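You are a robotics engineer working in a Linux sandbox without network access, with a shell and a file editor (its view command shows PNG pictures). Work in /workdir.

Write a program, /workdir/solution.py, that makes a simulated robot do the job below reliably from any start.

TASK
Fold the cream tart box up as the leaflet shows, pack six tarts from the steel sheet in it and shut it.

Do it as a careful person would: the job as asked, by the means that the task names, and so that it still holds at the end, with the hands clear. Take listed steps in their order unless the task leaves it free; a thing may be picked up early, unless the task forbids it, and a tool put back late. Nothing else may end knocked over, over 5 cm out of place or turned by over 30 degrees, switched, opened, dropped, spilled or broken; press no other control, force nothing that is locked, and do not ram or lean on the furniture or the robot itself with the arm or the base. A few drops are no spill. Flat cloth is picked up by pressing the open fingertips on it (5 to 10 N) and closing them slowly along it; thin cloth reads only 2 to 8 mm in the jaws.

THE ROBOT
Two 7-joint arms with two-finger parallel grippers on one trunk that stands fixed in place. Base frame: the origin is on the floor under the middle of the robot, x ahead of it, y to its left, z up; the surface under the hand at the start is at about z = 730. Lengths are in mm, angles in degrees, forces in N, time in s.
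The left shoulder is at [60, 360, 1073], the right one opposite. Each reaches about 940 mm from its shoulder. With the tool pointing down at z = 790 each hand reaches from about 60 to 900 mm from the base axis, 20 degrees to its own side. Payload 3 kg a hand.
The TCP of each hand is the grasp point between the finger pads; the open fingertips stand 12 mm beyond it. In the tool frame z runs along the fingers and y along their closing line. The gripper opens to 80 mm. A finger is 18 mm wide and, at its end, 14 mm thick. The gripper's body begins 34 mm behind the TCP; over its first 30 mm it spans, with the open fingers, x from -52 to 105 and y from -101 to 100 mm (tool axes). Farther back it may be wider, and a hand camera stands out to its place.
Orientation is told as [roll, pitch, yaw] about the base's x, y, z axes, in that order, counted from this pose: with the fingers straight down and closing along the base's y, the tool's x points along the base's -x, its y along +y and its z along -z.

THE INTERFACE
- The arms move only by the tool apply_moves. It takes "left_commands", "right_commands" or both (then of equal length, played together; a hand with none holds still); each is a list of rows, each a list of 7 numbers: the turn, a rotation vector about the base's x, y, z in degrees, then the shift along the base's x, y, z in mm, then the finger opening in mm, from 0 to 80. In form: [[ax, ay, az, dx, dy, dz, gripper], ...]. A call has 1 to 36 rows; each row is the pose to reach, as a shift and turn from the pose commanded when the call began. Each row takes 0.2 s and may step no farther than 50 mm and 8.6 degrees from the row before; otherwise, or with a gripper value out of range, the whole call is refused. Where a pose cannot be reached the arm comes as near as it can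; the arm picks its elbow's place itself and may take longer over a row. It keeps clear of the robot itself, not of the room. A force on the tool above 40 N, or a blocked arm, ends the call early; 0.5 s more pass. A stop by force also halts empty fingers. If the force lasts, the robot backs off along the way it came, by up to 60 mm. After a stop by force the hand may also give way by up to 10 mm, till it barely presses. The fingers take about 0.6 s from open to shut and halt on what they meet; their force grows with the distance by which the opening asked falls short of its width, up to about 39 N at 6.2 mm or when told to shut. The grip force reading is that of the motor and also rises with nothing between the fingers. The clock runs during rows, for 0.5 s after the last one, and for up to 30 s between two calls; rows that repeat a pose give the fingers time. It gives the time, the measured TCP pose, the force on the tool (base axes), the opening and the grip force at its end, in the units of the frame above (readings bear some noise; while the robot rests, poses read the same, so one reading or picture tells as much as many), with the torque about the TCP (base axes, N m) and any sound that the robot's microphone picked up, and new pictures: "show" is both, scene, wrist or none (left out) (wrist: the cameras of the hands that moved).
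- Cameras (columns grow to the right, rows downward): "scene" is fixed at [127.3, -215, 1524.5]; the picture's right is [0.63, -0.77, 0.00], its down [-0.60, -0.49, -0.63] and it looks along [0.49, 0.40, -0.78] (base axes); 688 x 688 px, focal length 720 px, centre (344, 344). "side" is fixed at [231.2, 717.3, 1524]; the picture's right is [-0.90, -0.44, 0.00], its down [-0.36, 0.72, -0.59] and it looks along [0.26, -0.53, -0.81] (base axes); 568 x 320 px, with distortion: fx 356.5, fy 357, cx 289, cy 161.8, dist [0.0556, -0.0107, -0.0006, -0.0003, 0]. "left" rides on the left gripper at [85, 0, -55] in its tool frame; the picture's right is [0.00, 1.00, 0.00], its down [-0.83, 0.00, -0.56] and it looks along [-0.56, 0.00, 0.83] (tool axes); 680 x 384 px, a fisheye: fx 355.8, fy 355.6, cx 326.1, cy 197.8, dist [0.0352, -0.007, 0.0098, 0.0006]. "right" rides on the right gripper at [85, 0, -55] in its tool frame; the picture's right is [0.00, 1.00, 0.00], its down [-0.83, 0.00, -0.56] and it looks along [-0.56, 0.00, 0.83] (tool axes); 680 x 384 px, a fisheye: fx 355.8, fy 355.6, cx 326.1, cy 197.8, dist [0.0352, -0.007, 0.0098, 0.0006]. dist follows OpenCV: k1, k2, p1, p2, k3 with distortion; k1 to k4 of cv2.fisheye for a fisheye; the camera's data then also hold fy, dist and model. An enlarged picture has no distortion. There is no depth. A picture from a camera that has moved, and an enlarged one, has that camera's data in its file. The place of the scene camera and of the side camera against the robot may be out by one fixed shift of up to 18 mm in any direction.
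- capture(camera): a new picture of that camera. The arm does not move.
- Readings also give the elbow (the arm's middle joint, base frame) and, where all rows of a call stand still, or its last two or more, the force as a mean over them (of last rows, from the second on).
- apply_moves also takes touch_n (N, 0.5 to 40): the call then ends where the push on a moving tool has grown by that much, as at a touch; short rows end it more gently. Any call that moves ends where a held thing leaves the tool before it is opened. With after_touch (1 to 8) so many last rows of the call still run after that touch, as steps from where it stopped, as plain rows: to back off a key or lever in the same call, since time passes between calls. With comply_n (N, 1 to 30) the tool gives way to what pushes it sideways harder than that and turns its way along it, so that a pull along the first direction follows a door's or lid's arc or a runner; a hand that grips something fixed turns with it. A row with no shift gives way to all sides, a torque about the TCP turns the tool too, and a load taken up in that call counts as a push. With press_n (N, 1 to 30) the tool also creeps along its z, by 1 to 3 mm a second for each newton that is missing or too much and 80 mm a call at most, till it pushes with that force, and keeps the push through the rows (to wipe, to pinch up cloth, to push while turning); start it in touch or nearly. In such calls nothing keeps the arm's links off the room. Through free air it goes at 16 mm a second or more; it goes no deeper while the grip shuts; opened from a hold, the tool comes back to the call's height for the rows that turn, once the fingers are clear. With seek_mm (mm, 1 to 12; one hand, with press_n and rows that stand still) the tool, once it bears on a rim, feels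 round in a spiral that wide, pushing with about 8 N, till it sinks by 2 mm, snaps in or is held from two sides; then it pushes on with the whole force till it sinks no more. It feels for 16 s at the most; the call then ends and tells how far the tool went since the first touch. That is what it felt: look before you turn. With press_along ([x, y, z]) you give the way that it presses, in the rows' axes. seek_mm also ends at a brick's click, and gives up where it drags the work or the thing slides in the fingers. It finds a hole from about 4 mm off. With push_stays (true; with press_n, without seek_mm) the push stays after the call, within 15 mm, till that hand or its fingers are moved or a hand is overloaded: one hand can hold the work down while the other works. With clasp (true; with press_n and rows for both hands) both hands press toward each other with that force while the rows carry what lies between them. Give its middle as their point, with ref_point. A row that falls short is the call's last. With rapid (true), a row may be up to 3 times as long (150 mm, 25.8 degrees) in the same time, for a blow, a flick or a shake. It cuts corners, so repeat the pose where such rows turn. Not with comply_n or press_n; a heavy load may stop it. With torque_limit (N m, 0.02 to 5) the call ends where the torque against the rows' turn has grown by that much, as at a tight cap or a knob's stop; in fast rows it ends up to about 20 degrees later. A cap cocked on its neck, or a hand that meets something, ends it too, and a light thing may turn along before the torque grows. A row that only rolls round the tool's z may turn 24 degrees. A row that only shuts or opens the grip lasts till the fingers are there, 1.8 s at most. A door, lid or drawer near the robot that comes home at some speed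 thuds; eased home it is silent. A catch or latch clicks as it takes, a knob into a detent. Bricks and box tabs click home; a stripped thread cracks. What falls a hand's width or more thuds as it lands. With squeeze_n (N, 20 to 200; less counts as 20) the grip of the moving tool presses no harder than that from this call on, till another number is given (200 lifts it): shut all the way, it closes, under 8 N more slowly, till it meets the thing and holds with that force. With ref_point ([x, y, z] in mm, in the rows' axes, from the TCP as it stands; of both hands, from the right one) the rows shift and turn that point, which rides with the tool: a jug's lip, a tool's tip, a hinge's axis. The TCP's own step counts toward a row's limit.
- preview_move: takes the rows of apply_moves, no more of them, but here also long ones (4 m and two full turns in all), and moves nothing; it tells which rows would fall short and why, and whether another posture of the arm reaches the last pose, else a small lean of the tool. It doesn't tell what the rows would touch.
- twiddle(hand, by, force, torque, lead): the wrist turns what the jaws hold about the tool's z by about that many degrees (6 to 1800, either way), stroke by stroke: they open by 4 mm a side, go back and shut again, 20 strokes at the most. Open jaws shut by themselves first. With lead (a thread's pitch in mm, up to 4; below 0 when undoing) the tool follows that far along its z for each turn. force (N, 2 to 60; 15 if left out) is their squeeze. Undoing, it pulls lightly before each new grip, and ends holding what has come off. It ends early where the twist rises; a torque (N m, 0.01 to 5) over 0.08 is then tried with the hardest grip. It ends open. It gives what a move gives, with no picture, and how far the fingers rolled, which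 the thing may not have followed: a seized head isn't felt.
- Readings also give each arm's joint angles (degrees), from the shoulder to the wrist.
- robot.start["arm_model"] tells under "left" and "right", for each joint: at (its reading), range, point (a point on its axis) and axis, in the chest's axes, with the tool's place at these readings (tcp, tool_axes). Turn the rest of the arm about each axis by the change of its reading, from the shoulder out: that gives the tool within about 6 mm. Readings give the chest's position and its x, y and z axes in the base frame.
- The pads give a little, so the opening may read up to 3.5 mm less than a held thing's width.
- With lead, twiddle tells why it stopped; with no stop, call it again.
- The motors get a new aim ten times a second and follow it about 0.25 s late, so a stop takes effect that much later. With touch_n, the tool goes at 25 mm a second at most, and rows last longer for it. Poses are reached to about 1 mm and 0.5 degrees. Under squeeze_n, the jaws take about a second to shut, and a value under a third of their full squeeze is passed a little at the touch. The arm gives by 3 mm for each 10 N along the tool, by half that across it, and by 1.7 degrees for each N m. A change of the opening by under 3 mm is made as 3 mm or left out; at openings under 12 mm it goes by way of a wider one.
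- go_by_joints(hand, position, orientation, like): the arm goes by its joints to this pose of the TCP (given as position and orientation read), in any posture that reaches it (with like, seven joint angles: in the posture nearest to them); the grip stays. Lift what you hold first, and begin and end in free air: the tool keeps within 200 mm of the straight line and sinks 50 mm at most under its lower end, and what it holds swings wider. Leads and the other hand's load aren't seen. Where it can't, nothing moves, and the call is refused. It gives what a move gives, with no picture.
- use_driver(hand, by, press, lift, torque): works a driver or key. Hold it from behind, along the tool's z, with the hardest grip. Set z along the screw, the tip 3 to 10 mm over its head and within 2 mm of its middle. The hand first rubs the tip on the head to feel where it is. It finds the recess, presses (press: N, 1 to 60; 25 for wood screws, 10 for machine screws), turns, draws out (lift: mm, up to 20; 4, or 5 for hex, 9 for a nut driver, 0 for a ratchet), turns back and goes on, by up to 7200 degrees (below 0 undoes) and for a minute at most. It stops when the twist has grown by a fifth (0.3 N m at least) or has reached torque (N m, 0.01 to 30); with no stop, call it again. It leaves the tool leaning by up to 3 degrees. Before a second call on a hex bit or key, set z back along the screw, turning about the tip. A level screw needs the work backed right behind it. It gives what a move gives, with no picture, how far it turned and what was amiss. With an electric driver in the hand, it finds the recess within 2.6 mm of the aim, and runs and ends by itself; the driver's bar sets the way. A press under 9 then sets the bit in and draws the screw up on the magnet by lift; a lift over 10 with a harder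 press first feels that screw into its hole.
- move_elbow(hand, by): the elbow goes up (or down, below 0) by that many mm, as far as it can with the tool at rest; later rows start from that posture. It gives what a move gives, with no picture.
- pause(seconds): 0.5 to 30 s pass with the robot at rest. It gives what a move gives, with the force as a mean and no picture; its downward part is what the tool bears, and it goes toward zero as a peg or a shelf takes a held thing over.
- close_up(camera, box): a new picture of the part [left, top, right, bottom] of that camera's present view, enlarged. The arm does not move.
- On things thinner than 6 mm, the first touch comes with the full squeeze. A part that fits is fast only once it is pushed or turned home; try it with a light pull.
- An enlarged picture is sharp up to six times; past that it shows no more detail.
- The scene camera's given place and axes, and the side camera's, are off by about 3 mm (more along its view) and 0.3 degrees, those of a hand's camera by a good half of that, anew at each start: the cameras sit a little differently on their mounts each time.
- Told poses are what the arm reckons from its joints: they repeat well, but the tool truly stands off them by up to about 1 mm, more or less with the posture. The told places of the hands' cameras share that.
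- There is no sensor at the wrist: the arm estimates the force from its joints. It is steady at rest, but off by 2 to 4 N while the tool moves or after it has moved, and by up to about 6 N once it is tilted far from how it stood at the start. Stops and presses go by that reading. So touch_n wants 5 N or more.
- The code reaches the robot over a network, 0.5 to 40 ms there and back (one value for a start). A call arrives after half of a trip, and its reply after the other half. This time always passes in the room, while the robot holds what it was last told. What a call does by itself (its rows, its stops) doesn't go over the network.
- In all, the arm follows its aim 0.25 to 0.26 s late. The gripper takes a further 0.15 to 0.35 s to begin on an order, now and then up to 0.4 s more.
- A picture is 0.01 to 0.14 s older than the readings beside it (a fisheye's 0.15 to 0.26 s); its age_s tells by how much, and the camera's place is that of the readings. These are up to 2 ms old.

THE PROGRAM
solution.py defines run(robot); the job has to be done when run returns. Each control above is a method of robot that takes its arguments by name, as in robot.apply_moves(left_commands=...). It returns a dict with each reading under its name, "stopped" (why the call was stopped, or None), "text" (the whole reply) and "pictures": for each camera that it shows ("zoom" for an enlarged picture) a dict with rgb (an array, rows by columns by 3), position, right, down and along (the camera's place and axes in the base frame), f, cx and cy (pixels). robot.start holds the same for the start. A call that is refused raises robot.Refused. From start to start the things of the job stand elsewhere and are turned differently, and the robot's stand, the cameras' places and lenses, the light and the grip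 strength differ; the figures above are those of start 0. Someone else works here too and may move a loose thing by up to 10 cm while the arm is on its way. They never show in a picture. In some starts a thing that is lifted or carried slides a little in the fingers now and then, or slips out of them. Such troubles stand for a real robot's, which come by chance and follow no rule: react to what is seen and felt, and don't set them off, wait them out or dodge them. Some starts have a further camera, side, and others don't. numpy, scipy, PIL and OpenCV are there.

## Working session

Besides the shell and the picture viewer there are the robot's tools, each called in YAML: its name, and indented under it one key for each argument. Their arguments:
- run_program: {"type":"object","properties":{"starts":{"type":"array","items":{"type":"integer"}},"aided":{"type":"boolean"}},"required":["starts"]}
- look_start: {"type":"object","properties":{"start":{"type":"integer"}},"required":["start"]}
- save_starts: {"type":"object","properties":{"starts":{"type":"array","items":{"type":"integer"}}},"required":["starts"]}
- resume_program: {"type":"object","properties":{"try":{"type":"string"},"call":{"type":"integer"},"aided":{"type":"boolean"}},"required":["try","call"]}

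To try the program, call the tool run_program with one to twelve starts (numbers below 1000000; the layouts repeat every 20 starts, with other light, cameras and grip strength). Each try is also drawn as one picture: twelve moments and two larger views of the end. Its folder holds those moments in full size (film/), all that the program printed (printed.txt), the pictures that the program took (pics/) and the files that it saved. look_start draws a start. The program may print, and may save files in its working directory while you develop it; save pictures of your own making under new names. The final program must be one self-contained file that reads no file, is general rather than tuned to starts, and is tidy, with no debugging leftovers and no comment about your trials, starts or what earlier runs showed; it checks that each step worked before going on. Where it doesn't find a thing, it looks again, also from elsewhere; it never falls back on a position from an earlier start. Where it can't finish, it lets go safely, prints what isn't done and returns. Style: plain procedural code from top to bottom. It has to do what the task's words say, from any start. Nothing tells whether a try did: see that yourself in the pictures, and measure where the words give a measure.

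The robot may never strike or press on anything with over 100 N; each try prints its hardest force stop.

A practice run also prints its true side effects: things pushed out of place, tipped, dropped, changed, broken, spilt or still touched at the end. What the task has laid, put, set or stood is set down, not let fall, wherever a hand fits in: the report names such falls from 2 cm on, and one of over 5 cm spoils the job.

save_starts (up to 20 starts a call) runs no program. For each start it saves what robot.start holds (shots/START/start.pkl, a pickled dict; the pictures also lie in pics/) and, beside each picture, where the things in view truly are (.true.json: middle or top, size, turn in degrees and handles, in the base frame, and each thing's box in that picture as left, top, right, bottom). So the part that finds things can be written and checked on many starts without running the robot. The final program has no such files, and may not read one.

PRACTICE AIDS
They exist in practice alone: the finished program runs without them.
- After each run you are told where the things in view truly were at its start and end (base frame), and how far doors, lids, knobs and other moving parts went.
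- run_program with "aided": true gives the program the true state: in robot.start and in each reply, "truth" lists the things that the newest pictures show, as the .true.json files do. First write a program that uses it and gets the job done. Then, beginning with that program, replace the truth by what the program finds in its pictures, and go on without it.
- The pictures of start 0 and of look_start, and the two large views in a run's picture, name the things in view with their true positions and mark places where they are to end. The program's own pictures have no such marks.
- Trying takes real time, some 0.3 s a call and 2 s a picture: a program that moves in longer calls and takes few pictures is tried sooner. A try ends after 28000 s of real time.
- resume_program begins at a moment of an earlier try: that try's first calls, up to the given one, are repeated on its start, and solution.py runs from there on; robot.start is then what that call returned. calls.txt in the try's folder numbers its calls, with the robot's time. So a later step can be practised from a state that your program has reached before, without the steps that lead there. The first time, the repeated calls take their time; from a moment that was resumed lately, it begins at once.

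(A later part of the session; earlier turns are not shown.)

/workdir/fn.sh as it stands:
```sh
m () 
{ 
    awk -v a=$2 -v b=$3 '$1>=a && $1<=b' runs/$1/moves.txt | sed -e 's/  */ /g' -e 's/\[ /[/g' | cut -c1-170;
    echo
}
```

```bash
cd /workdir; cat src/c_plan.py src/d_look.py
```

```text
# ---------------------------------------------------------------- where there is room to work

HAND_BODY = np.array([(x, y, -34) for x in (-32, 32) for y in (-101, 0, 101)]
                     + [(105, -18, -40), (105, 18, -40), (-52, 0, -40)], float)
STAND_FRONT, STAND_TOP = 165.0, 740.0
ORIGIN = {'x': 0.0, 'y': 0.0, 'yaw': 0.0}


def leaflet_distance(points):
    x, y, yaw = S['leaflet']
    dx, dy, height = points[..., 0] - x, points[..., 1] - y, points[..., 2] - TABLE
    depth, across = dx * cos(yaw) + dy * sin(yaw), dy * cos(yaw) - dx * sin(yaw)
    return np.maximum(np.maximum(height * sin(20) - depth * cos(20), abs(across) - 210), height - 265)


def sheet_distance(points):
    (x, y), (length, width), yaw = S['sheet']
    dx, dy = points[..., 0] - x, points[..., 1] - y
    along, across = dx * cos(yaw) + dy * sin(yaw), dy * cos(yaw) - dx * sin(yaw)
    return np.maximum(np.maximum(abs(along) - length / 2, abs(across) - width / 2) - 46, (points[..., 2] - TABLE - S['sheet top']) * 3)


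def clearance(points):
    """How far sets of points keep from the leaflet, the sheet with its tarts and the wall."""
    return np.minimum(np.minimum(leaflet_distance(points), sheet_distance(points)), S['wall'] - points[..., 1]).min(-1)


def placed(points, places):
    """Points of the box frame in the base frame, for each of many places (x, y, yaw) of the box."""
    points = np.asarray(points, np.float32)
    x, y, yaw = np.asarray(places, np.float32).T[..., None]
    c, s = cos(yaw), sin(yaw)
    return np.stack(np.broadcast_arrays(x + points[:, 0] * c - points[:, 1] * s,
                                        y + points[:, 0] * s + points[:, 1] * c, points[:, 2] + TABLE), -1)


def box_margin(places):
    """Room around the box as it is folded now, with its base well on the table."""
    corners = np.vstack(list(panel_corners({**S['box'], **ORIGIN}).values()))
    hull = cv2.convexHull(corners[:, :2].astype(np.float32))[:, 0]
    rim = np.vstack([np.linspace(a, b, int(np.linalg.norm(b - a) / 60) + 1, endpoint=False)
                     for a, b in zip(hull, np.roll(hull, -1, 0))])
    points = placed(np.c_[rim, np.zeros(len(rim))], places)
    on_table = placed([(0, 0, 0), (0, 70, 0)], places)[..., 0].min(1) - S['edge'] - 35
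    return np.min([clearance(points), points[..., 0].min(1) - STAND_FRONT, on_table], 0)


def hand_margin(hand, pose, places):
    """Room and reach for a hand at a pose of the box frame."""
    tcp, axes, opening = pose
    fingers = [(0, side * (opening / 2 + 14), TIP[2]) for side in (-1, 1)]
    points = placed(tcp + np.vstack([fingers, HAND_BODY]) @ axes.T, places)
    arm = placed([tcp + axes @ WRIST], places)[:, 0, :2] - S['shoulder'][hand][:2]
    reach = np.hypot(*arm.T)
    twist = np.degrees(np.arctan2(-axes[1, 0], -axes[0, 0]) - np.arctan2(arm[:, 1], arm[:, 0]))
    margins = [clearance(points), np.maximum(points[..., 0] - STAND_FRONT, 3 * (points[..., 2] - STAND_TOP - 10)).min(1) - 20,
               790 - reach, reach - 275, 145 - abs(wrapped(twist + np.asarray(places)[:, 2] + 45 * SIDE[hand]))]
    if (tcp + axes @ TIP)[2] < 5:
        margins.append(points[:, :2, 0].min(1) - S['edge'])
    return np.min(margins, 0)


def work_margin(stances, places):
    """The least room that the box and the hands have at each place. A stance gives a pose for one or both hands."""
    hands = [hand_margin(hand, pose, places) for stance in stances for hand, pose in stance.items()]
    return np.min([box_margin(places), *hands], 0)


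def box_place():
    return np.array([S['box'][name] for name in PLACE])


def lattice(low, high, steps):
    return np.stack(np.meshgrid(*[np.arange(a, b + 1, s) for a, b, s in zip(low, high, steps)], indexing='ij'), -1)


def step_margin(stances, yaws, places):
    """Room for a step whose stances suit the arms best while the box's turn lies in a range."""
    yaw = np.asarray(places)[:, 2]
    return np.minimum(work_margin(stances, places), 20 + 1.5 * np.minimum(yaw - yaws[0], yaws[1] - yaw))


def best_place(stances, later, yaws):
    """A near place with room for the stances, if possible also for the later ones, and how much room that is."""
    places = lattice((S['edge'] + 40, -40, yaws[0] - 15), (S['edge'] + 400, 400, yaws[1] + 15), (15, 15, 5)).reshape(-1, 3)
    for _ in range(2):
        margins = step_margin(stances, yaws, places)
        near_best = margins > min(margins.max(), 20) - 20
        places, margins = places[near_best], margins[near_best]
        worth = (np.minimum(margins, 20) + 0.5 * np.clip(work_margin(later, places), -20, 25)
                 - 0.015 * np.linalg.norm((places - box_place()) * [1, 1, 3], axis=1))
        place, margin = places[worth.argmax()], margins[worth.argmax()]
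        places = place + lattice((-15, -15, -4), (15, 15, 4), (3, 3, 1)).reshape(-1, 3)
    return place, margin


def plan_path(goal, stances):
    """Closely spaced places from the box's own to the goal, along the way that has the most room."""
    start, steps = box_place(), np.array([10, 10, 4.0])
    low = np.minimum(start, goal) - [110, 110, 12]
    places = lattice(low, np.maximum(start, goal) + [110, 110, 12], steps)
    index = np.arange(places[..., 0].size).reshape(places.shape[:3])
    places = places.reshape(-1, 3)
    cost = 1 + (np.maximum(0, 22 - work_margin(stances, places)) / 6) ** 2
    sources, targets, weights = [], [], []
    for step in list(np.ndindex(3, 3, 3))[:13]:
        step = np.array(step) - 1
        a = index[tuple(slice(max(0, -d), n - max(0, d)) for d, n in zip(step, index.shape))].ravel()
        b = index[tuple(slice(max(0, d), n - max(0, -d)) for d, n in zip(step, index.shape))].ravel()
        sources.append(a)
        targets.append(b)
        weights.append(np.linalg.norm(step) * (cost[a] + cost[b]))
    graph = csr_matrix((np.concatenate(weights), (np.concatenate(sources), np.concatenate(targets))), (len(places),) * 2)
    first, last = (index[tuple(np.round((p - low) / steps).astype(int))] for p in (start, goal))
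    toward_goal = dijkstra(graph, directed=False, indices=last, return_predecessors=True)[1]
    nodes = [first]
    while nodes[-1] != last:
        nodes.append(toward_goal[nodes[-1]])
    path = np.vstack([start, places[nodes[1:-1]], goal])
    for _ in range(3):
        path[1:-1] = (path[:-2] + 2 * path[1:-1] + path[2:]) / 4
    return path


# ---------------------------------------------------------------- keeping track of the box

def parked(hand):
    return above(370, min(S.get('wall', 650) - 155, 600), 340, -90) if hand == 'left' else above(420, -170, 290, 90)


def let_go():
    """Free both hands from whatever they touch and lift them clear."""
    for _ in range(3):
        ways = {}
        for hand in HANDS:
            position, axes, opening = S['aim'][hand]
            loose = position, axes, max(opening, 28) if S['reply'][hand + '_finger_gap'] > 1.5 else opening
            rise = max(0, 100 - tip_height(hand))
            ways[hand] = [loose] * 4 + [raised(loose, rise / 5), raised(loose, rise)]
        try:
            return move_both(ways, mm=15)
        except Trouble as trouble:
            print('On letting go:', trouble)


def homeward(hand, position):
    return unit((S['shoulder'][hand] - position) * [1, 1, 0])


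def draw_back(hand):
    """Take a hand up and toward its own shoulder, and from there to its parking place."""
    position, axes, opening = S['aim'][hand]
    move(hand, [(position + homeward(hand, position) * back + Z * max(0, height - tip_height(hand)), axes, opening)
                for back, height in ((20, 160), (70, 240))])
    go({hand: parked(hand)}, 280)
    set_posture(hand)


def lift_to(goals):
    """Bring hands to goals high over the table, one by one where they are in each other's way."""
    for order in ((), HANDS, HANDS[::-1], HANDS):
        try:
            for hand in order:
                draw_back(hand)
            go(goals, 280 if order else 200)
            break
        except Trouble as trouble:
            print('On lifting the hands:', trouble)
            let_go()
    else:
        raise Unfinished('the hands cannot be lifted clear')
    for hand in goals:
        set_posture(hand)


def overview():
    """A picture of the box from each hand, high on either side of it."""
    corners = np.vstack(list(panel_corners(S['box']).values()))
    x, y, _ = (corners.min(0) + corners.max(0)) / 2
    x, y = np.clip(x, 380, 560), np.clip(y, 0, 340)
    lift_to({'left': above(x, y + 135, 280, -90), 'right': above(x, y - 135, 280, 90)})
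    return [snap(hand) for hand in HANDS]


def distance_moved(a, b):
    return np.linalg.norm((to_world([(0, -100, 0), (0, 200, 0)], a) - to_world([(0, -100, 0), (0, 200, 0)], b)), axis=1).max()


def sprung_hinges(box):
    """The creases that have been bent and stand at whatever angle they have sprung back to."""
    walls = ['left side', 'right side', 'front wall', 'wall top', 'inner wall'] if box.get('inner wall', 0) < 100 else []
    return [name for name in walls + ['left wing', 'right wing', 'tuck', 'back wall', 'lid'] if box.get(name, 0) > 3]


def locate(choices=({},)):
    """Look where the box is and which of several sets of hinge angles it has. Gives how far it has moved."""
    before = S['box']
    box = {**before, **choices[0]}
    for attempt in range(4):
        views = overview()
        if attempt:
            span = 24 if attempt == 1 else 60
            box = search(views, box, box['yaw'] + np.arange(-span, span + 1, 4))
        box = scan_hinges(views, fit(views, box)[0], choices)
        box, agreeing, spread = fit(views, box, sprung_hinges(box), (10, 6, 4, 3))
        if agreeing > 60 and spread < 1.5 and contradiction(views, box) < 0.15:
            S['box'] = box
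            return distance_moved(before, box)
        if attempt:
            S['box'] = box
    raise Unfinished('the box cannot be made out')


def hover(stance, height=200, close=False):
    """Bring hands to poses just over the box and make sure that it is still where it was seen.

    For work with the hands close together, the left forearm is first swung out of the right hand's way.
    """
    if close:
        position, axes, opening = world(raised(stance['right'], 65))
        aside = position + 90 * homeward('right', position), axes, opening
        go({'left': world(raised(stance['left'], 65)), 'right': aside}, height)
        set_posture('left', 50)
    go({hand: world(pose) for hand, pose in stance.items()}, 130 if close else height)
    views = [snap(hand) for hand in HANDS]
    box = fit(views, S['box'], sprung_hinges(S['box']))[0]
    if distance_moved(box, S['box']) > 7 or contradiction(views, box) > 0.35:
        raise Trouble('the box has moved')


def gather_tarts(views):
    """The tarts that the views show, each from the camera that is most nearly over it."""
    sightings = [(np.linalg.norm(tart - view['position'][:2]), tuple(tart)) for view in views for tart in find_tarts(view, 22.5)]
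    tarts = []
    for distance, tart in sorted(sightings):
        if distance < 420 and all(np.linalg.norm(other - tart) > 30 for other in tarts):
            tarts.append(np.array(tart))
    return tarts


def survey():
    """Find the flat blank, the tarts and the bounds of the table, and calibrate the hand cameras on the blank."""
    views = [view_of(hand, S['robot'].start['pictures'][hand]) for hand in HANDS if hand in S['robot'].start['pictures']]
    for x, apart in ((480, 0), (400, -70), (540, 50)):
        lift_to({'left': above(x, 420 + apart, 290, -90), 'right': above(x, -150 - apart, 290, 90)})
        fresh = [snap(hand) for hand in HANDS]
        S['box'] = fit(fresh, search(fresh, ORIGIN, np.arange(-180, 180, 5)))[0]
        if contradiction(fresh, S['box']) < 0.3:
            break
    else:
        raise Unfinished('the blank is not to be seen')
    for _ in range(3):
        blank = overview()
        x, y, _ = to_world((0, 60, 0))
        x = np.clip(x - 70, 370, 480)
        lift_to({'left': above(x, min(y + 130, 480), 280, -10), 'right': above(x, y - 150, 280, 20)})
        blank += [snap(hand) for hand in HANDS]
        box = calibrate(blank, fit(blank, S['box'])[0])
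        if contradiction(blank, box) < 0.1:
            break
        S['mount'] = {hand: np.zeros(7) for hand in HANDS}
        S['box'] = fit(blank[2:], search(blank[2:], box, box['yaw'] + np.arange(-40, 41, 4)))[0]
    S['box'] = box
    views += fresh + blank
    for x, y in ((420, -100), (560, -100), (480, 150)):
        if len(gather_tarts(views)) >= 6:
            break
        lift_to({'left': parked('left'), 'right': above(x, y, 280, 90)})
        views.append(snap('right'))
    tarts = gather_tarts(views)
    if len(tarts) < 4:
        raise Unfinished('the tarts are not to be seen')
    S['sheet'] = cv2.minAreaRect(np.float32(tarts))
    S['sheet top'] = 26
    read_table(views)


# ---------------------------------------------------------------- moving the box

def on_card(x, y, camera_side):
    return at((x, y, CARD), leaning(camera_side), 0)


def on_side(hand, z=16, opening=None, y=20):
    """Astride the side wall that is nearer to the hand."""
    if opening is None:
        opening = 36 if S['box'].get(hand + ' side', 0) > 70 else 80
    return at((92 * SIDE[hand], y, z), leaning(Y * SIDE[hand]), opening)


SLIDE_GRIPS = [{'left': on_card(*left, left_side), 'right': on_card(*right, right_side)}
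               for left, right in (((118, 100), (-118, -103)), ((118, 100), (-20, -150)), ((20, 200), (20, -150)),
                                   ((40, 100), (-118, -103)), ((-20, 100), (-20, -150)))
               for left_side in (X, Y) for right_side in (-X, -Y)]


def along_path(pose, path):
    return [world(pose, dict(zip(PLACE, place))) for place in path]


def slide(goal):
    """Slide the flat blank to a place under the shut fingers of both hands."""
    line = np.linspace(box_place(), goal, 6)
    grip = max(SLIDE_GRIPS, key=lambda g: min(work_margin([g], line).min(), 15))
    path = plan_path(goal, [grip])
    hover({hand: raised(pose, 70) for hand, pose in grip.items()})
    move_both({hand: [world(raised(pose, 4))] for hand, pose in grip.items()}, mm=15)
    move_both({hand: [world(raised(pose, -2.5))] for hand, pose in grip.items()}, mm=1.8)
    move_both({hand: along_path(raised(pose, -2.5), path) for hand, pose in grip.items()}, mm=6, degrees=1.2)
    S['box'] = {**S['box'], **dict(zip(PLACE, goal))}
    move_both({hand: [world(raised(pose, z)) for z in (4, 12, 80)] for hand, pose in grip.items()})


def pinch_side(hand, y=20):
    work(hand, [on_side(hand, y=y)], mm=15)
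    work(hand, [on_side(hand, opening=0, y=y)] * 5, squeeze_n=25)
    if S['reply'][hand + '_finger_gap'] < 0.8:
        raise Trouble('the side wall is not between the fingers')


def release_side(hand, y=20):
    work(hand, [on_side(hand, opening=0, y=y)] + [on_side(hand, y=y)] * 4 + [on_side(hand, 90, y=y)], mm=20)


def carry(goal, hands):
    """Take the box by a side wall and lead it over the table to a place."""
    line = np.linspace(box_place(), goal, 6)
    hand = max(hands, key=lambda h: hand_margin(h, on_side(h), line).min())
    path = plan_path(goal, [{hand: on_side(hand)}])
    lift_to({OTHER[hand]: parked(OTHER[hand])})
    hover({hand: on_side(hand, 75)})
    pinch_side(hand)
    move(hand, along_path(on_side(hand, 17.5, 0), path), mm=12, degrees=4)
    S['box'] = {**S['box'], **dict(zip(PLACE, goal))}
    release_side(hand)


def make_room(stances, later, yaws):
    """Move the box, if need be, to where the hands have room for their stances."""
    for attempt in range(5):
        goal, best = best_place(stances, later, yaws)
        if step_margin(stances, yaws, [box_place()])[0] >= min(best - 5, 4) - 2 * attempt:
            return
        upright = [hand for hand in HANDS if S['box'].get(hand + ' side', 0) > 36]
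        if upright:
            carry(goal, upright)
        else:
            slide(goal)
        locate()
```

```bash
cd /workdir; cat src/f_pack.py src/g_run.py src/z_dev.py src/t_x.py
```

```text
# ---------------------------------------------------------------- packing

TART_SPOTS = [(-49, 27, -45), (0, 27, 45), (49, 27, 45), (-49, -23, 45), (0, -23, 45), (49, -23, 45)]
TART_GRIP = 37.5


def over_spot(spot, z, opening=TART_GRIP):
    return at((spot[0], spot[1], z), rot(Z, spot[2]) @ leaning(-Y), opening)


def pack_stances():
    return [{'right': over_spot(spot, 7)} for spot in TART_SPOTS[::2] + TART_SPOTS[-1:]]


def in_box(tart):
    x, y, _ = to_box([*tart, TABLE])
    return abs(x) < 90 and abs(y) < 76


def look_at_tarts():
    """The tarts in the box and those outside it."""
    x, y = S['sheet'][0]
    bx, by, _ = to_world((0, 0, 0))
    lift_to({'left': above(np.clip(bx, 380, 560), np.clip(by + 100, y + 270, 480), 280, -90), 'right': above(x, y - 70, 250, 90)})
    tarts = gather_tarts([snap(hand) for hand in HANDS])
    return [tart for tart in tarts if in_box(tart)], [tart for tart in tarts if not in_box(tart)]


def pick_yaw(tart, wanted):
    """The hand's turn nearest to the wanted one that keeps it clear of the leaflet."""
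    def worth(yaw):
        tcp, axes, _ = above(*tart, 8, yaw)
        return min(leaflet_distance(tcp + HAND_BODY @ axes.T).min(), 20) - 0.05 * abs(yaw - wanted)

    return max(np.arange(0, 151, 7.5), key=worth)


def pick_tart(tart, yaw):
    """Look at a tart from close by, then close the fingers on it in small steps so that it keeps no dent."""
    for _ in range(4):
        go({'right': above(*tart, 45, yaw, 54)}, 70)
        seen = find_tarts(snap('right'), 22.5)
        nearest = min(seen, key=lambda t: np.linalg.norm(t - tart), default=None)
        if nearest is None or in_box(nearest):
            raise Trouble('the tart is not where it was seen')
        off, tart = np.linalg.norm(nearest - tart), nearest
        if off < 7:
            break
    else:
        raise Trouble('the tart keeps moving')
    move('right', [above(*tart, 32, yaw, 54), above(*tart, 8, yaw, 54)], mm=8)
    for opening in TART_GRIP + 3.3 * np.arange(3, -1, -1):
        move('right', [above(*tart, 8, yaw, opening)] * 2)
    move('right', [above(*tart, z, yaw, TART_GRIP) for z in (11, 15, 24, 34)])


def pack_tart(tart, spot):
    yaw = pick_yaw(tart, yaw_of('right', world(over_spot(spot, 7))))
    pick_tart(tart, yaw)
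    ahead = world(at((np.clip(to_box([*tart, TABLE])[0], -60, 60), -125, 36), over_spot(spot, 7)[1], TART_GRIP))
    move('right', [ahead, raised(ahead, 22)], mm=25)
    work('right', [over_spot(spot, 58), over_spot(spot, 58)], mm=25)
    work('right', [over_spot(spot, 13)], mm=12)
    work('right', [over_spot(spot, 7)], mm=2)
    work('right', [over_spot(spot, 7, 45)] * 4 + [over_spot(spot, 75, 45)], mm=15)


def pack():
    for _ in range(12):
        inside, outside = look_at_tarts()
        if len(inside) >= 6:
            S['sheet top'] = 10
            return
        free = [spot for spot in TART_SPOTS
                if all(np.linalg.norm(to_box([*tart, TABLE])[:2] - spot[:2]) > 30 for tart in inside)]
        if outside and free:
            lift_to({'left': parked('left')})
            try:
                pack_tart(max(outside, key=lambda tart: tart[1]), free[0])
            except Trouble as trouble:
                print('On packing:', trouble)
                let_go()
    raise Unfinished('not all six tarts are packed')


# ---------------------------------------------------------------- shutting

def under_lid(angle, overlap):
    """The fingers behind the lid's far end while it swings up, with the back wall lagging behind it."""
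    wall, slope = np.interp(angle, [44, 98, 130], [33, 70, 90]), max(angle, 75)
    y = 76.5 + 45 * cos(wall) + 143 * cos(angle) + CARD / 2 * sin(angle) - overlap * cos(slope)
    z = 45 * sin(wall) + 143 * sin(angle) + CARD / 2 * (1 - cos(angle)) - overlap * sin(slope)
    return at((0, y, z), leaning(Y, 15), 60, TIP_FRONT)


def on_lid(ajar, lever, lean=15, deeper=0):
    """The fingertips on top of the lid, at a distance from its crease, while it is ajar by an angle."""
    y, z = 78.7 - lever * cos(ajar) + CARD / 2 * sin(ajar), 46.4 + lever * sin(ajar) + CARD / 2 * cos(ajar)
    return at((0, y, z - deeper), leaning(Y, lean), 60, TIP_FRONT)


def on_front(y, z):
    return at((0, y, z), leaning(-Y, 35), 60)


def by_tuck(y, z, lean=20):
    return at((0, y, z), leaning(-Y, lean), 60, TIP_FRONT)


def shut_stances():
    return [{'left': under_lid(28, 14), 'right': on_front(-78, 43)}, {'left': on_lid(12, 55, 2), 'right': by_tuck(-58, 59)},
            {'right': at((0, -170, 110), leaning(-Y), 60)}]


def shut_lid():
    """Swing the lid over, guide its tuck in behind the front wall and press it home."""
    start = under_lid(28, 14)
    hover({'left': raised(start, 130), 'right': on_front(-78, 75)}, 220)
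    work('right', [on_front(-78, 56)], mm=10)
    work('right', [on_front(-78, 43)], mm=1.5)
    work('left', [start], mm=25)
    work('left', [under_lid(angle, np.interp(angle, [70, 100], [14, 20])) for angle in np.r_[32:101:4, 105:126:5]])
    work('left', [on_lid(ajar, np.interp(ajar, [38, 52], [55, 118])) for ajar in range(52, 37, -1)])
    work('right', [on_front(-90, 54), by_tuck(-105, 72, 25)], mm=8)
    work('left', [on_lid(ajar, 55, np.interp(ajar, [22, 38], [12, 15])) for ajar in range(36, 21, -2)])
    work('right', [by_tuck(-88, 73)], mm=8)
    work('right', [by_tuck(-55, 73)], mm=3)
    angles = range(21, 11, -1)
    move_both({'left': [world(on_lid(ajar, 55, ajar - 10, 1)) for ajar in angles],
               'right': [world(by_tuck(np.interp(ajar, [12, 21], [-58, -55]), np.interp(ajar, [12, 21], [59, 72]))) for ajar in angles]})
    work('right', [by_tuck(-80, 62)], mm=4)
    work('right', [at((0, -170, 110), leaning(-Y), 60)], mm=20)
    work('left', [on_lid(ajar, 55, min(2, ajar), 3) for ajar in (10, 8, 6, 4, 2, 0)] + [on_lid(0, 55, 0, 4)])
    pause(10)
    work('left', [on_lid(0, 55, 0, -10)], mm=2)
    work('left', [on_lid(0, 55, 0, -100)], mm=20)


# ---------------------------------------------------------------- the job

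TRIES = 5
WALL_YAWS, WING_YAWS, LID_YAWS = (28, 60), (65, 95), (-5, 10)
LOCKED_FRONT = {'front wall': 89, 'wall top': 78, 'inner wall': 101, 'left side': 88.5, 'right side': 88.5}


def attempt(stances, later, yaws, action, *arguments):
    """Make room for a step and run it; where it meets trouble, free the hands. Tells whether it ran through."""
    try:
        make_room(stances, later, yaws)
        action(*arguments)
        return True
    except Trouble as trouble:
        print('Trouble:', trouble)
        let_go()
        return False


def do_flap(part, least, later, yaws):
    name = part['name']
    for _ in range(TRIES):
        attempt(flap_stances(part), later, yaws, fold_flap, part)
        locate([{name: angle} for angle in (least + 10, least + 20, least, least - 12, 40, 25, 10, 0)])
        if S['box'][name] >= least:
            return
    raise Unfinished(f'the {name} does not stay up')


def do_ear(part, later):
    name = part['name']
    for _ in range(TRIES):
        through = attempt(ear_stances(part), later, WALL_YAWS, fold_ear, part)
        moved = locate([{name: angle} for angle in (82, 40, 20, 0)])
        if through and moved < 8 and S['box'][name] > 60:
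            return
    raise Unfinished(f'the {name} is not folded in')


def do_front():
    loose = [{'front wall': a, 'wall top': b, 'inner wall': c}
             for a, b, c in ((70, 60, 60), (55, 55, 45), (50, 45, 15), (52, 30, 4), (50, 10, 4), (48, 0, 0), (35, 0, 0), (20, 0, 0), (10, 0, 0), (0, 0, 0))]
    for _ in range(TRIES):
        through = attempt(front_stances(), [], WALL_YAWS, roll_front)
        locate([LOCKED_FRONT] + loose)
        if through and S['box']['front wall'] == LOCKED_FRONT['front wall']:
            return
    raise Unfinished('the front wall is not locked')


def do_back(later):
    for _ in range(TRIES):
        attempt(back_stances(), later, LID_YAWS, raise_back)
        locate([{'back wall': angle, 'lid': 4} for angle in (35, 42, 50, 28, 20, 10, 0)])
        if S['box']['back wall'] + S['box']['lid'] > 30:
            return
    raise Unfinished('the back wall does not stay up')


def do_lid():
    for _ in range(1):
        attempt(shut_stances(), [], LID_YAWS, shut_lid)
        locate([{'back wall': a, 'lid': b} for a, b in ((88, 92), (80, 70), (70, 50), (60, 30), (50, 10), (35, 4))])
        if S['box']['back wall'] + S['box']['lid'] > 170:
            return
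    raise Unfinished('the lid is not shut')


def steps():
    walls = [flap_stances(part) for part in SIDES] + [ear_stances(part) for part in EARS] + [front_stances()]
    lid = back_stances() + pack_stances() + shut_stances()
    return ([(survey,)]
            + [(do_flap, part, 70, sum(walls[i + 1:], []), WALL_YAWS) for i, part in enumerate(SIDES)]
            + [(do_ear, part, sum(walls[i + 3:], [])) for i, part in enumerate(EARS)]
            + [(do_front,)]
            + [(do_flap, part, 78, flap_stances(WINGS[1]), WING_YAWS) for part in WINGS]
            + [(do_flap, TUCK, 54, lid, LID_YAWS), (do_back, lid), (pack,), (do_lid,)])


def begin(robot):
    S.update(robot=robot, reply=robot.start, arms=robot.start['arm_model'], chest=np.array(robot.start['chest position']),
             mat={}, mount={hand: np.zeros(7) for hand in HANDS})
    S['shoulder'] = {hand: S['chest'] + S['arms'][hand]['point'][0] for hand in HANDS}
    S['aim'] = {hand: measured(hand) + (80,) for hand in HANDS}


def run(robot):
    begin(robot)
    try:
        for action, *arguments in steps():
            action(*arguments)
        print('The box is folded, packed and shut.')
    except (Trouble, Unfinished) as reason:
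        let_go()
        print('Not done:', reason)


# ---- development harness
import json, time, traceback
np.set_printoptions(precision=1, suppress=True, linewidth=200)
RESUME = None
LAST = 99
D = {'T': {}, 'n': 0, 'tarts': [], 'fmax': 0}
TN = {'lid flap': 'tuck'}
def log(*a):
    with open('log.txt', 'a') as f: print('%4d %5.0f' % (D['n'], S['reply'].get('time', 0)), *a, file=f)
def note(r):
    ts = r.get('truth') or []
    for t in ts:
        n = t['name'].replace('cream tart box ', '')
        n = n.replace('left', 'R').replace('right', 'left').replace('R', 'right').replace('lid wing', 'wing'); n = TN.get(n, n)
        D['T'][n] = t
    if any(t['name'] == 'tart' for t in ts): D['tarts'] = [t['centre'] for t in ts if t['name'] == 'tart']
class Spy:
    def __init__(s, r): s.r = r; s.start = r.start; s.Refused = r.Refused
    def __getattr__(s, k):
        def f(**kw):
            r = getattr(s.r, k)(**kw); D['n'] += 1; note(r)
            if k == 'apply_moves':
                ls = [l[:150] for l in r['text'].split('\n') if 'short by' in l or 'sound' in l or 'heard' in l]
                if ls or r['stopped']: log('   !!', (r['stopped'] or '')[:150], ls)
                with open('moves.txt', 'a') as o:
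                    print(D['n'], '%.1f' % r['time'], [x.name for x in traceback.extract_stack() if x.name not in ('f', 'w', 'move_both', 'move', 'work')][-1], end=' ', file=o)
                    if 'box' in S:
                        keep = S['reply']; S['reply'] = r
                        for h in HANDS:
                            p, A = measured(h); print(h[0].upper() + ('*' if h + '_commands' in kw else ''), to_box(p + A @ TIP), 'F', box_force(h), 'g%.1f/%.1f' % (r[h + '_finger_gap'], r[h + '_finger_force']), 'sw %.0f ey %.0f' % (forearm_swing(h), r[h + '_elbow'][1]), end=' | ', file=o)
                        S['reply'] = keep
                    print(file=o)
            return r
        return f
def short(n): return ''.join(w[0] for w in n.split()) if ' ' in n else n
def boxstr(b): return '(%.1f %.1f %.1f) ' % (b['x'], b['y'], b['yaw']) + ' '.join('%s=%.0f' % (short(k), v) for k, v in b.items() if k not in PLACE and abs(v) > 0.5)
def truthstr():
    t = D['T'].get('cream tart box')
    if not t: return ''
    return 'TRUE (%d %d %d t%d) ' % (*t['centre'][:2], t['yaw'], t['tilt']) + ' '.join('%s=%.0f' % (short(k), v['now']) for k, v in D['T'].items() if abs(v.get('now', 0)) > 0.5)
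def wrap(name, before=None, after=None):
    g = globals()[name]
    def w(*a, **k):
        if before: before(*a, **k)
        r = g(*a, **k)
        if after: after(r, *a, **k)
        return r
    w.__name__ = name; globals()[name] = w
wrap('fit', after=lambda r, *a, **k: D.update(fit=r))
wrap('contradiction', after=lambda r, views, box: log('     fit', boxstr({k: box[k] for k in PLACE}), 'n %d spread %.2f contra %.2f' % (D['fit'][1], D['fit'][2], r)))
wrap('locate', after=lambda r, *a, **k: log('  located', 'moved %.1f' % r, boxstr(S['box']), '|', truthstr()))
wrap('survey', after=lambda r: log('  survey', boxstr(S['box']), truthstr(), 'edge', S['edge'], 'wall', S['wall'], 'leaflet', np.array(S['leaflet']), np.array(S['sheet'][0]), np.array(S['sheet'][1]), S['mount']))
wrap('hover', after=lambda r, *a, **k: log('     fit hover %.1f' % distance_moved(D['fit'][0], S['box'])))
wrap('slide', before=lambda g: log('  slide to', g))
wrap('carry', before=lambda g, h: log('  carry to', g))
wrap('make_room', after=lambda r, st, la, y: log('  room %.0f %.0f' % (work_margin(st, [box_place()])[0], step_margin(st, y, [box_place()])[0])))
wrap('roll_front', after=lambda r: log('  thickness', r))
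wrap('look_at_tarts', after=lambda r: log('  tarts in', [to_box([*t, 730])[:2].round().tolist() for t in r[0]], 'out', [t.round().tolist() for t in r[1]], 'TRUE', D['tarts']))
_print = print
def print(*a, **k):
    if 'file' not in k: log('PRINT', *[str(x)[:200] for x in a])
    _print(*a, **k)
_steps = steps
def plain(v):
    if isinstance(v, dict): return {k: plain(x) for k, x in v.items()}
    if isinstance(v, (list, tuple, np.ndarray)): return [plain(x) for x in v]
    return v.item() if isinstance(v, np.generic) else v
def steps():
    for i, st in enumerate(_steps()):
        if (RESUME and i < RESUME['step']) or i > LAST: continue
        log('STEP', i, st[0].__name__, st[1]['name'] if len(st) > 1 and isinstance(st[1], dict) else '')
        with open('state.jsonl', 'a') as f: _print(json.dumps({'step': i, 'call': D['n'], 'S': plain({k: v for k, v in S.items() if k not in ('robot', 'reply', 'aim')})}), file=f)
        yield st
_begin = begin
def begin(robot):
    robot = Spy(robot); note(robot.start)
    if not RESUME: return _begin(robot)
    S.update(RESUME['S']); D['n'] = RESUME['call']; S.update(robot=robot, reply=robot.start, chest=np.array(S['chest']))
    for k in ('mount', 'shoulder'): S[k] = {h: np.array(v) for h, v in S[k].items()}
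    S['aim'] = {h: measured(h) + (min(80, robot.start[h + '_finger_gap']),) for h in HANDS}
_work = work
def tracing(names, least=6, cam='right', every=1, when=lambda: True):
    global work
    def work(hand, poses, **k):
        if len(poses) < least or not when(): return _work(hand, poses, **k)
        for i in range(0, len(poses), every):
            _work(hand, poses[i:i + every], **k)
            S['robot'].capture(camera=cam)
            p, A = measured(hand)
            log(' tr', hand[0], to_box(p + A @ TIP), 'F', box_force(hand).round(), ' '.join('%s=%.0f' % (short(n), D['T'][n]['now']) for n in names if n in D['T']))
LAST = 5
tracing(['right side','right front ear'], least=12, when=lambda: 5<tip_height('right')<25 and tip_height('left')<10)
TRIES=1
```

```bash
cd /workdir; . fn.sh; grep -n -e fold_flap -e skim -e press_down runs/081_start33/moves.txt | sed -e 's/  */ /g' -e 's/\[ /[/g' | cut -c1-175 | head -70
```

```text
12:25 43.5 press_down L* [61.7 39.7 5.4] F [2.2 1.4 -0.7] g79.5/0.0 sw 51 ey 515 | R [-151.4 -24.8 75.3] F [0.9 1. 0.2] g60.0/0.2 sw 8 ey -222 | 
13:26 45.0 press_down L* [61.7 39.7 3. ] F [-0.3 6.9 19.1] g79.5/0.0 sw 51 ey 514 | R [-151.7 -24.8 75.4] F [0.9 0.8 0.2] g60.0/0.1 sw 8 ey -222 | 
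14:27 45.7 press_down L* [61.7 39.7 2.9] F [-0.5 8. 24.6] g79.5/0.1 sw 51 ey 514 | R [-151.7 -24.6 75.5] F [0.9 0.8 0.1] g60.0/0.0 sw 8 ey -222 | 
15:28 47.2 skim_height L [61.8 39.6 2.9] F [-0.4 7.1 24.1] g79.5/0.1 sw 51 ey 514 | R* [-151. -25.4 2.2] F [-0.3 2.6 1.1] g60.0/0.0 sw 12 ey -184 | 
16:29 49.1 skim_height L [61.8 39.6 2.9] F [-0.3 7.7 24.6] g79.5/0.1 sw 51 ey 514 | R* [-150.4 -24.7 0.4] F [-0.5 0.1 8.3] g60.2/0.4 sw 12 ey -182 | 
17:30 50.2 skim_height L [61.7 39.5 2.9] F [-0.5 7.7 24.7] g79.5/0.2 sw 51 ey 514 | R* [-150.7 -24.6 0.6] F [0.5 1.9 0.7] g60.0/0.1 sw 12 ey -183 | 
18:31 52.4 fold_flap L [64.4 38.9 3.1] F [6.4 4.5 22. ] g79.5/0.0 sw 51 ey 513 | R* [-140.9 -26.2 1.4] F [-14.8 -1.5 5.5] g60.0/0.1 sw 12 ey -184 | 
19:32 57.3 fold_flap L [65.5 38.8 3. ] F [8.7 3.1 21.9] g79.5/0.0 sw 51 ey 513 | R* [-117.2 -25.1 35.9] F [-0. 0.8 -0.7] g60.0/0.0 sw 24 ey -164 | 
20:33 60.2 fold_flap L [65.4 38.7 3. ] F [8.5 2.8 22. ] g79.5/0.1 sw 51 ey 513 | R* [-151.9 -24.8 4.5] F [1.3 0.7 -1.5] g60.0/0.1 sw 26 ey -140 | 
21:34 61.7 fold_flap L [61.8 39.7 3. ] F [8.3 2.9 21.7] g79.5/0.0 sw 51 ey 513 | R* [-142.8 -25.3 4.2] F [-1.6 1.6 -0.2] g60.0/0.3 sw 26 ey -141 | 
22:35 66.8 fold_flap L [62.3 39.7 3. ] F [9.6 2.4 21.2] g79.5/0.0 sw 51 ey 513 | R* [-71.6 -24.5 23.6] F [-4.1 -0. 7.5] g59.8/0.0 sw 22 ey -156 | 
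23:37 89.8 fold_flap L [62. 39.6 3. ] F [9. 2.5 20.1] g79.5/0.0 sw 51 ey 513 | R* [-127. -25.1 74.5] F [-0.7 1.8 0.9] g60.0/0.0 sw 7 ey -214 | 
29:49 110.9 press_down L [150. 24.1 75. ] F [-0.1 2.6 0.4] g59.5/0.0 sw 41 ey 523 | R* [-61.5 -39.7 6.5] F [0.1 1.9 -0.7] g80.0/0.0 sw 10 ey -182 | 
30:50 112.4 press_down L [149.9 24.2 75.2] F [-0.1 2.6 0.3] g59.5/0.0 sw 41 ey 523 | R* [-61.3 -39.5 3.1] F [-6.1 -1. 15.7] g80.0/0.0 sw 10 ey -180 | 
31:51 113.3 press_down L [149.7 24.2 75.3] F [-0. 2.6 0.4] g59.5/0.0 sw 41 ey 523 | R* [-61.3 -39.5 3.1] F [-7.7 -0.3 22.2] g80.0/0.0 sw 10 ey -180 | 
32:52 114.8 skim_height L* [150.7 25.7 3. ] F [0.3 1. -0.3] g59.5/0.1 sw 45 ey 519 | R [-61.1 -39.4 3.1] F [-7.5 0. 22.2] g80.0/0.1 sw 10 ey -180 | 
33:53 116.7 skim_height L* [150.7 24.9 0.5] F [0.1 1.5 4.7] g59.5/0.1 sw 45 ey 519 | R [-61. -39.5 3.1] F [-6.7 -0.3 22.1] g80.0/0.0 sw 10 ey -180 | 
34:54 117.8 skim_height L* [150.7 24.9 1.8] F [-0.1 0.2 0.3] g59.5/0.0 sw 45 ey 519 | R [-61. -39.4 3.1] F [-6.8 -0.1 21.8] g80.0/0.0 sw 10 ey -180 | 
35:55 119.9 fold_flap L* [144.5 28.5 1.7] F [20.6 4.8 0. ] g60.0/0.8 sw 46 ey 517 | R [-62.4 -39.4 3. ] F [-12.1 -1.6 23.3] g80.0/0.1 sw 10 ey -181 | 
36:56 124.8 fold_flap L* [121.2 27.2 38.7] F [8.4 5.2 5. ] g59.5/0.1 sw 35 ey 542 | R [-62.7 -39.3 3. ] F [-11.8 -1.4 23.3] g80.0/0.1 sw 10 ey -181 | 
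37:57 127.7 fold_flap L* [152.6 25.3 5.2] F [-0.2 1.5 0.9] g59.5/0.1 sw 34 ey 536 | R [-61.5 -39. 3.2] F [-8.4 -0.1 22.4] g80.0/0.1 sw 10 ey -180 | 
38:58 129.0 fold_flap L* [142.4 25. 4.3] F [0.2 1.7 1.2] g59.5/0.1 sw 34 ey 536 | R [-61.2 -39.5 3.2] F [-8. -0.1 21.9] g80.0/0.1 sw 10 ey -180 | 
39:59 134.2 fold_flap L* [74.5 25.1 24.3] F [6.5 2.5 9. ] g59.5/0.0 sw 37 ey 539 | R [-61. -39.4 3.2] F [-7.2 0.1 21.9] g80.0/0.0 sw 10 ey -180 | 
40:61 157.2 fold_flap L* [127.8 25.8 75. ] F [0.8 0. -0.1] g59.5/0.0 sw 42 ey 520 | R [-60.6 -39.4 3.3] F [-6.4 0.6 21. ] g80.0/0.0 sw 10 ey -180 | 
46:73 179.0 press_down L* [67.5 169.8 5.8] F [1.4 1.1 -0.6] g80.0/0.0 sw 57 ey 540 | R [-116.8 115.7 77.6] F [0.2 0.9 0.5] g0.0/18.7 sw 42 ey -164 | 
47:74 180.3 press_down L* [67.4 169.8 3. ] F [-1. 4.6 15.8] g80.0/0.0 sw 57 ey 541 | R [-117. 115.6 77.6] F [0.4 1. 0.3] g0.0/18.5 sw 42 ey -164 | 
48:75 181.0 press_down L* [67.4 169.8 3. ] F [-0.9 4.5 15.7] g80.0/0.0 sw 57 ey 541 | R [-116.9 115.7 77.6] F [0.4 1.1 0.2] g0.0/19.4 sw 42 ey -164 | 
56:90 214.2 press_down L [116.7 115.4 77.8] F [0.4 2.2 -1.2] g0.0/18.2 sw -5 ey 372 | R* [-64.1 -107.4 6. ] F [0.5 1.8 0. ] g80.0/0.0 sw -4 ey -174 | 
57:91 215.5 press_down L [116.5 115.3 77.8] F [0.4 2.2 -1.3] g0.0/19.0 sw -5 ey 372 | R* [-63.3 -106.9 3.2] F [-2.8 1.6 10.9] g80.0/0.1 sw -4 ey -174 | 
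58:92 216.4 press_down L [116.4 115.3 77.9] F [0.4 2.2 -1.3] g0.0/18.6 sw -5 ey 372 | R* [-63.3 -106.8 3.2] F [-3.9 -0.3 15.9] g80.0/0.1 sw -4 ey -174 | 
73:118 265.6 press_down L* [63.8 170. 6.2] F [1.6 1.1 2.7] g79.5/0.2 sw -17 ey 355 | R [-116.8 -115.7 77.2] F [1.1 1.8 0.7] g0.0/18.7 sw 58 ey -211 | 
74:119 266.9 press_down L* [63.7 170.4 3.2] F [-1.9 3.2 17.3] g79.5/0.1 sw -17 ey 356 | R [-116.9 -115.8 77.2] F [1.3 1.8 0.7] g0.0/19.4 sw 58 ey -211 | 
75:120 267.6 press_down L* [63.7 170.4 3.2] F [-2. 3.1 17.1] g79.5/0.1 sw -17 ey 356 | R [-116.9 -115.8 77.2] F [1. 1.9 0.7] g0.0/18.7 sw 58 ey -211 | 
81:131 286.3 press_down L* [63.9 169.3 5.4] F [0.4 -0. -0.8] g79.5/0.0 sw -27 ey 357 | R [-117.3 -116. 76.7] F [2.1 -0. 0.9] g0.0/16.8 sw 54 ey -208 | 
82:132 287.6 press_down L* [64.5 170.1 2.9] F [-2.8 1.9 14.1] g79.8/0.5 sw -27 ey 359 | R [-117.4 -116.1 76.7] F [2.3 0.1 0.8] g0.0/16.8 sw 54 ey -208 | 
83:133 288.3 press_down L* [64.5 170.1 2.9] F [-2.7 1.9 14.4] g79.8/0.8 sw -27 ey 359 | R [-117.4 -116.1 76.7] F [2.5 -0.1 0.6] g0.0/16.4 sw 54 ey -208 | 
98:159 335.9 press_down L* [64. 169.8 5.8] F [-0. 0.8 -0.9] g80.0/0.1 sw -12 ey 372 | R [116.9 -116. 77.1] F [-2.5 2.1 0.1] g0.0/18.6 sw -2 ey -132 | 
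99:160 337.2 press_down L* [64.4 169.9 3.1] F [-2.5 0.7 13.1] g80.0/0.1 sw -12 ey 374 | R [116.8 -116.1 77.1] F [-2.4 2.1 0.2] g0.0/18.8 sw -2 ey -132 | 
100:161 337.9 press_down L* [64.4 169.9 3.1] F [-2.5 0.6 13.1] g80.0/0.1 sw -12 ey 374 | R [116.8 -116.1 77.1] F [-2.2 2.1 0. ] g0.0/18.6 sw -2 ey -132 | 
108:174 366.0 press_down L* [63.8 169. 5.8] F [-0.4 -0.7 -1.1] g80.0/0.1 sw -18 ey 371 | R [117. -116. 77.4] F [-0.8 1.2 -0.5] g0.0/18.6 sw -3 ey -129 | 
109:175 367.3 press_down L* [63.8 169.3 3.2] F [-3.8 2.6 11.1] g80.0/0.1 sw -18 ey 374 | R [116.7 -116.1 77.4] F [-0.7 1. -0.8] g0.0/19.4 sw -3 ey -129 | 
110:176 368.0 press_down L* [63.8 169.3 3.1] F [-5. 2.8 16.8] g80.0/0.1 sw -18 ey 374 | R [116.6 -116.1 77.4] F [-0.6 1.1 -0.6] g0.0/18.6 sw -3 ey -129 | 
119:191 402.0 press_down L* [54.3 91.7 5.2] F [0.1 0.5 -0.8] g80.0/0.0 sw 60 ey 538 | R [-18.2 -197.5 80.1] F [0. 0.5 2.8] g0.0/16.3 sw -3 ey -202 | 
120:192 403.5 press_down L* [54.5 91.6 2.9] F [-0.2 5. 22. ] g79.5/0.2 sw 60 ey 539 | R [-18.4 -197.5 80.2] F [-0.3 0.6 2.7] g0.0/16.0 sw -3 ey -202 | 
121:193 404.2 press_down L* [54.5 91.6 2.9] F [-0.4 5.3 25.5] g79.5/0.0 sw 60 ey 539 | R [-18.5 -197.5 80.3] F [-0.2 0.6 2.5] g0.0/16.4 sw -3 ey -202 | 
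122:194 405.9 skim_height L [54.6 91.6 2.9] F [-0.6 5.7 26.2] g79.5/0.0 sw 60 ey 539 | R* [-18.3 -188. 3.5] F [0.7 1.4 -1.2] g0.0/17.1 sw -4 ey -168 | 
123:195 407.8 skim_height L [54.6 91.6 3.4] F [1.4 1.3 -0.1] g80.0/0.0 sw 60 ey 538 | R* [-17.1 -187.9 0.8] F [0.6 0.6 -0.9] g0.0/0.1 sw -4 ey -167 | 
128:206 433.4 press_down L* [54.5 92. 5.9] F [-0.3 1. 0.2] g80.0/0.2 sw 60 ey 540 | R [-17.8 -197.9 80.1] F [-1.1 0.4 1.9] g0.0/17.4 sw -2 ey -206 | 
129:207 434.9 press_down L* [54.7 92.2 3.1] F [-1.9 5.6 23.1] g80.0/0.0 sw 61 ey 541 | R [-18.2 -198. 80.2] F [-1.2 0.4 2.2] g0.0/17.0 sw -2 ey -206 | 
130:208 435.6 press_down L* [54.7 92.2 3.1] F [-1.9 5.4 23. ] g80.0/0.1 sw 61 ey 541 | R [-18.1 -198. 80.2] F [-1.3 0.3 2.3] g0.0/16.6 sw -2 ey -206 | 
131:209 437.3 skim_height L [54.6 92.1 3.1] F [-1.9 5.3 23.2] g80.0/0.1 sw 61 ey 541 | R* [-18.2 -188.7 2.7] F [-1. 2.6 0. ] g0.0/16.9 sw -2 ey -171 | 
132:210 439.2 skim_height L [54.6 92.1 3.1] F [-1.5 5.3 22.7] g80.0/0.1 sw 61 ey 541 | R* [-18.6 -188.6 0.3] F [-1.9 1.6 4.7] g0.0/16.5 sw -2 ey -171 | 
133:211 440.3 skim_height L [54.6 92.1 3.1] F [-1.6 5.3 22.9] g80.0/0.0 sw 61 ey 541 | R* [-18.6 -188.4 1.6] F [-1. 2. 0.7] g0.0/17.2 sw -2 ey -171 | 
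160:248 516.7 press_down L [137. 205.2 74.5] F [1.6 0.6 -0.4] g36.2/0.0 sw 44 ey 532 | R* [-57.7 204.7 6.2] F [1.1 0.3 0.5] g80.0/0.1 sw 2 ey -97 | 
161:249 518.2 press_down L [136.9 205.2 74.6] F [1.6 0.6 -0.4] g36.2/0.1 sw 44 ey 532 | R* [-56.4 204.8 3.4] F [-3.4 0.2 13.3] g80.0/0.0 sw 3 ey -95 | 
162:250 519.3 press_down L [136.7 205.2 74.8] F [1.7 0.6 -0.4] g36.2/0.1 sw 44 ey 532 | R* [-55.9 204.8 3.3] F [-7. 0.9 24.1] g80.0/0.1 sw 3 ey -95 | 
163:251 521.0 skim_height L* [137.9 204.8 3.1] F [2.3 -0.3 0.5] g36.2/0.1 sw 61 ey 576 | R [-55.8 204.9 3.3] F [-6.7 0.8 23.7] g80.0/0.0 sw 3 ey -95 | 
164:252 522.9 skim_height L* [136.8 204.7 0.3] F [1.9 3.4 6.6] g35.5/0.1 sw 61 ey 581 | R [-55.8 204.9 3.3] F [-6.6 0.8 23.9] g80.0/0.1 sw 3 ey -95 | 
165:253 524.0 skim_height L* [137.5 204.5 1.9] F [0.9 0.6 -0.5] g36.2/0.1 sw 61 ey 580 | R [-55.8 204.9 3.3] F [-6.8 0.8 24.1] g80.0/0.0 sw 3 ey -95 | 
166:254 526.1 fold_flap L* [133. 205.3 1.2] F [27.2 1.2 0.7] g36.2/0.1 sw 63 ey 576 | R [-57.5 204.8 2.9] F [-15.8 1.4 28.8] g80.0/0.1 sw 3 ey -96 | 
167:255 527.4 fold_flap L* [132.4 205.4 1.8] F [2.1 1.8 -2. ] g36.2/0.0 sw 53 ey 591 | R [-57.6 204.9 3.3] F [2. 1.7 1.9] g80.0/0.0 sw 3 ey -96 | 
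172:266 550.1 press_down L [137.1 205. 75. ] F [0.4 0.1 -1. ] g35.8/0.2 sw 44 ey 531 | R* [-57.8 205.3 5.4] F [0.9 1.4 0.3] g80.0/0.0 sw 4 ey -100 | 
173:267 551.6 press_down L [136.9 205. 75.2] F [0.5 0. -1. ] g35.8/0.0 sw 44 ey 531 | R* [-57. 205.3 3.2] F [-4.9 2.2 15.2] g80.0/0.0 sw 4 ey -99 | 
174:268 552.7 press_down L [136.8 205.1 75.3] F [0.5 0. -1. ] g35.8/0.0 sw 44 ey 531 | R* [-56.2 205. 3.1] F [-6.2 2.7 21.8] g80.0/0.1 sw 4 ey -98 | 
175:269 554.2 skim_height L* [137.1 204.7 2.8] F [1.4 1.4 -1.5] g35.8/0.1 sw 62 ey 580 | R [-56.1 205. 3.1] F [-7.3 2.8 23. ] g80.0/0.0 sw 4 ey -98 | 
176:270 556.1 skim_height L* [137.5 204.6 0.4] F [2.7 1.7 8.1] g35.8/0.2 sw 62 ey 581 | R [-56. 204.9 3.1] F [-5.8 2.5 21.6] g80.0/0.0 sw 4 ey -98 | 
177:271 557.2 skim_height L* [137.2 204.6 0.6] F [0.9 1. -1. ] g35.8/0.1 sw 62 ey 581 | R [-55.9 205. 3.1] F [-6.1 2.6 22. ] g80.0/0.0 sw 4 ey -98 | 
178:272 559.3 fold_flap L* [132.3 205.1 2.1] F [26.6 1.1 0.5] g35.8/0.2 sw 63 ey 576 | R [-58.2 205.2 3.1] F [-13.7 2.4 24.9] g80.0/0.0 sw 4 ey -99 | 
179:273 560.6 fold_flap L* [131.8 205.1 3.5] F [2. 2.3 -0.4] g35.8/0.0 sw 53 ey 591 | R [-58.5 205.2 3.5] F [0.9 2.1 -1. ] g80.0/0.2 sw 4 ey -99 | 
184:284 582.0 press_down L [137.9 205. 75.7] F [0.2 1.1 -0.7] g35.8/0.2 sw 45 ey 530 | R* [-57.2 205.2 5.8] F [2.4 0.7 0.7] g80.0/0.1 sw 6 ey -103 | 
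```

```bash
cd /workdir; ls runs | tail -30 | tr '\n' ' '; grep -l click runs/*/* 2>/dev/null | head; grep -h -B3 -A2 click runs/061*/printed.txt | cut -c1-250 | head -30
```

```text
066_start25 067_start25 068_start20 068_start26 069_start20 069_start26 070_start20 070_start25 070_start26 070_start33 071_start33 072_start25 073_start20 074_start33 075_start33 076_start20 076_start25 076_start26 076_start33 077_start20 078_start20 078_start25 078_start26 078_start33 079_start33 080_start33 081_start25 081_start26 081_start33 082_start33 runs/011_start8/solution.py
runs/012_start8/solution.py
runs/013_start8/solution.py
runs/014_start16/solution.py
runs/015_start8/solution.py
runs/016_start8/solution.py
runs/017_start6/solution.py
runs/018_start8/solution.py
runs/019_start8/solution.py
runs/020_start6/solution.py
near F [-0.4 -0.8 -0.5] tip [  0.3 -86.5  79.5] [0. 2.] t 0 lidflap=65 lid=74 backwall=87 [] 
in F [ 0.6 -0.7  0.7] tip [ -0.2 -71.8  69.8] [0. 2.] t 0 lidflap=88 lid=74 backwall=87 [] 
   F [-0.1  1.5  2.1] tip [ 0.  37.7 64.6] [0. 2.] t 0 lidflap=88 lid=74 backwall=87 [] 
12 F [-1.9 -7.  15.3] tip [  1.5 -75.3  59.9] [1. 3.] t 0 lidflap=78 lid=80 backwall=86 ['heard: click, click'] 
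   F [-5.6  6.9 14.8] tip [-0.3 36.1 61.4] [1. 3.] t 0 lidflap=78 lid=80 backwall=86 ['heard: click, click'] 
9 F [-1.1 -6.1 13.8] tip [  1.6 -75.5  59.6] [1. 3.] t 0 lidflap=77 lid=80 backwall=86 [] 
away F [-1.   0.   3.3] tip [ 0.2 33.4 53.6] [1. 3.] t 0 lidflap=77 lid=86 backwall=87 [] 
```

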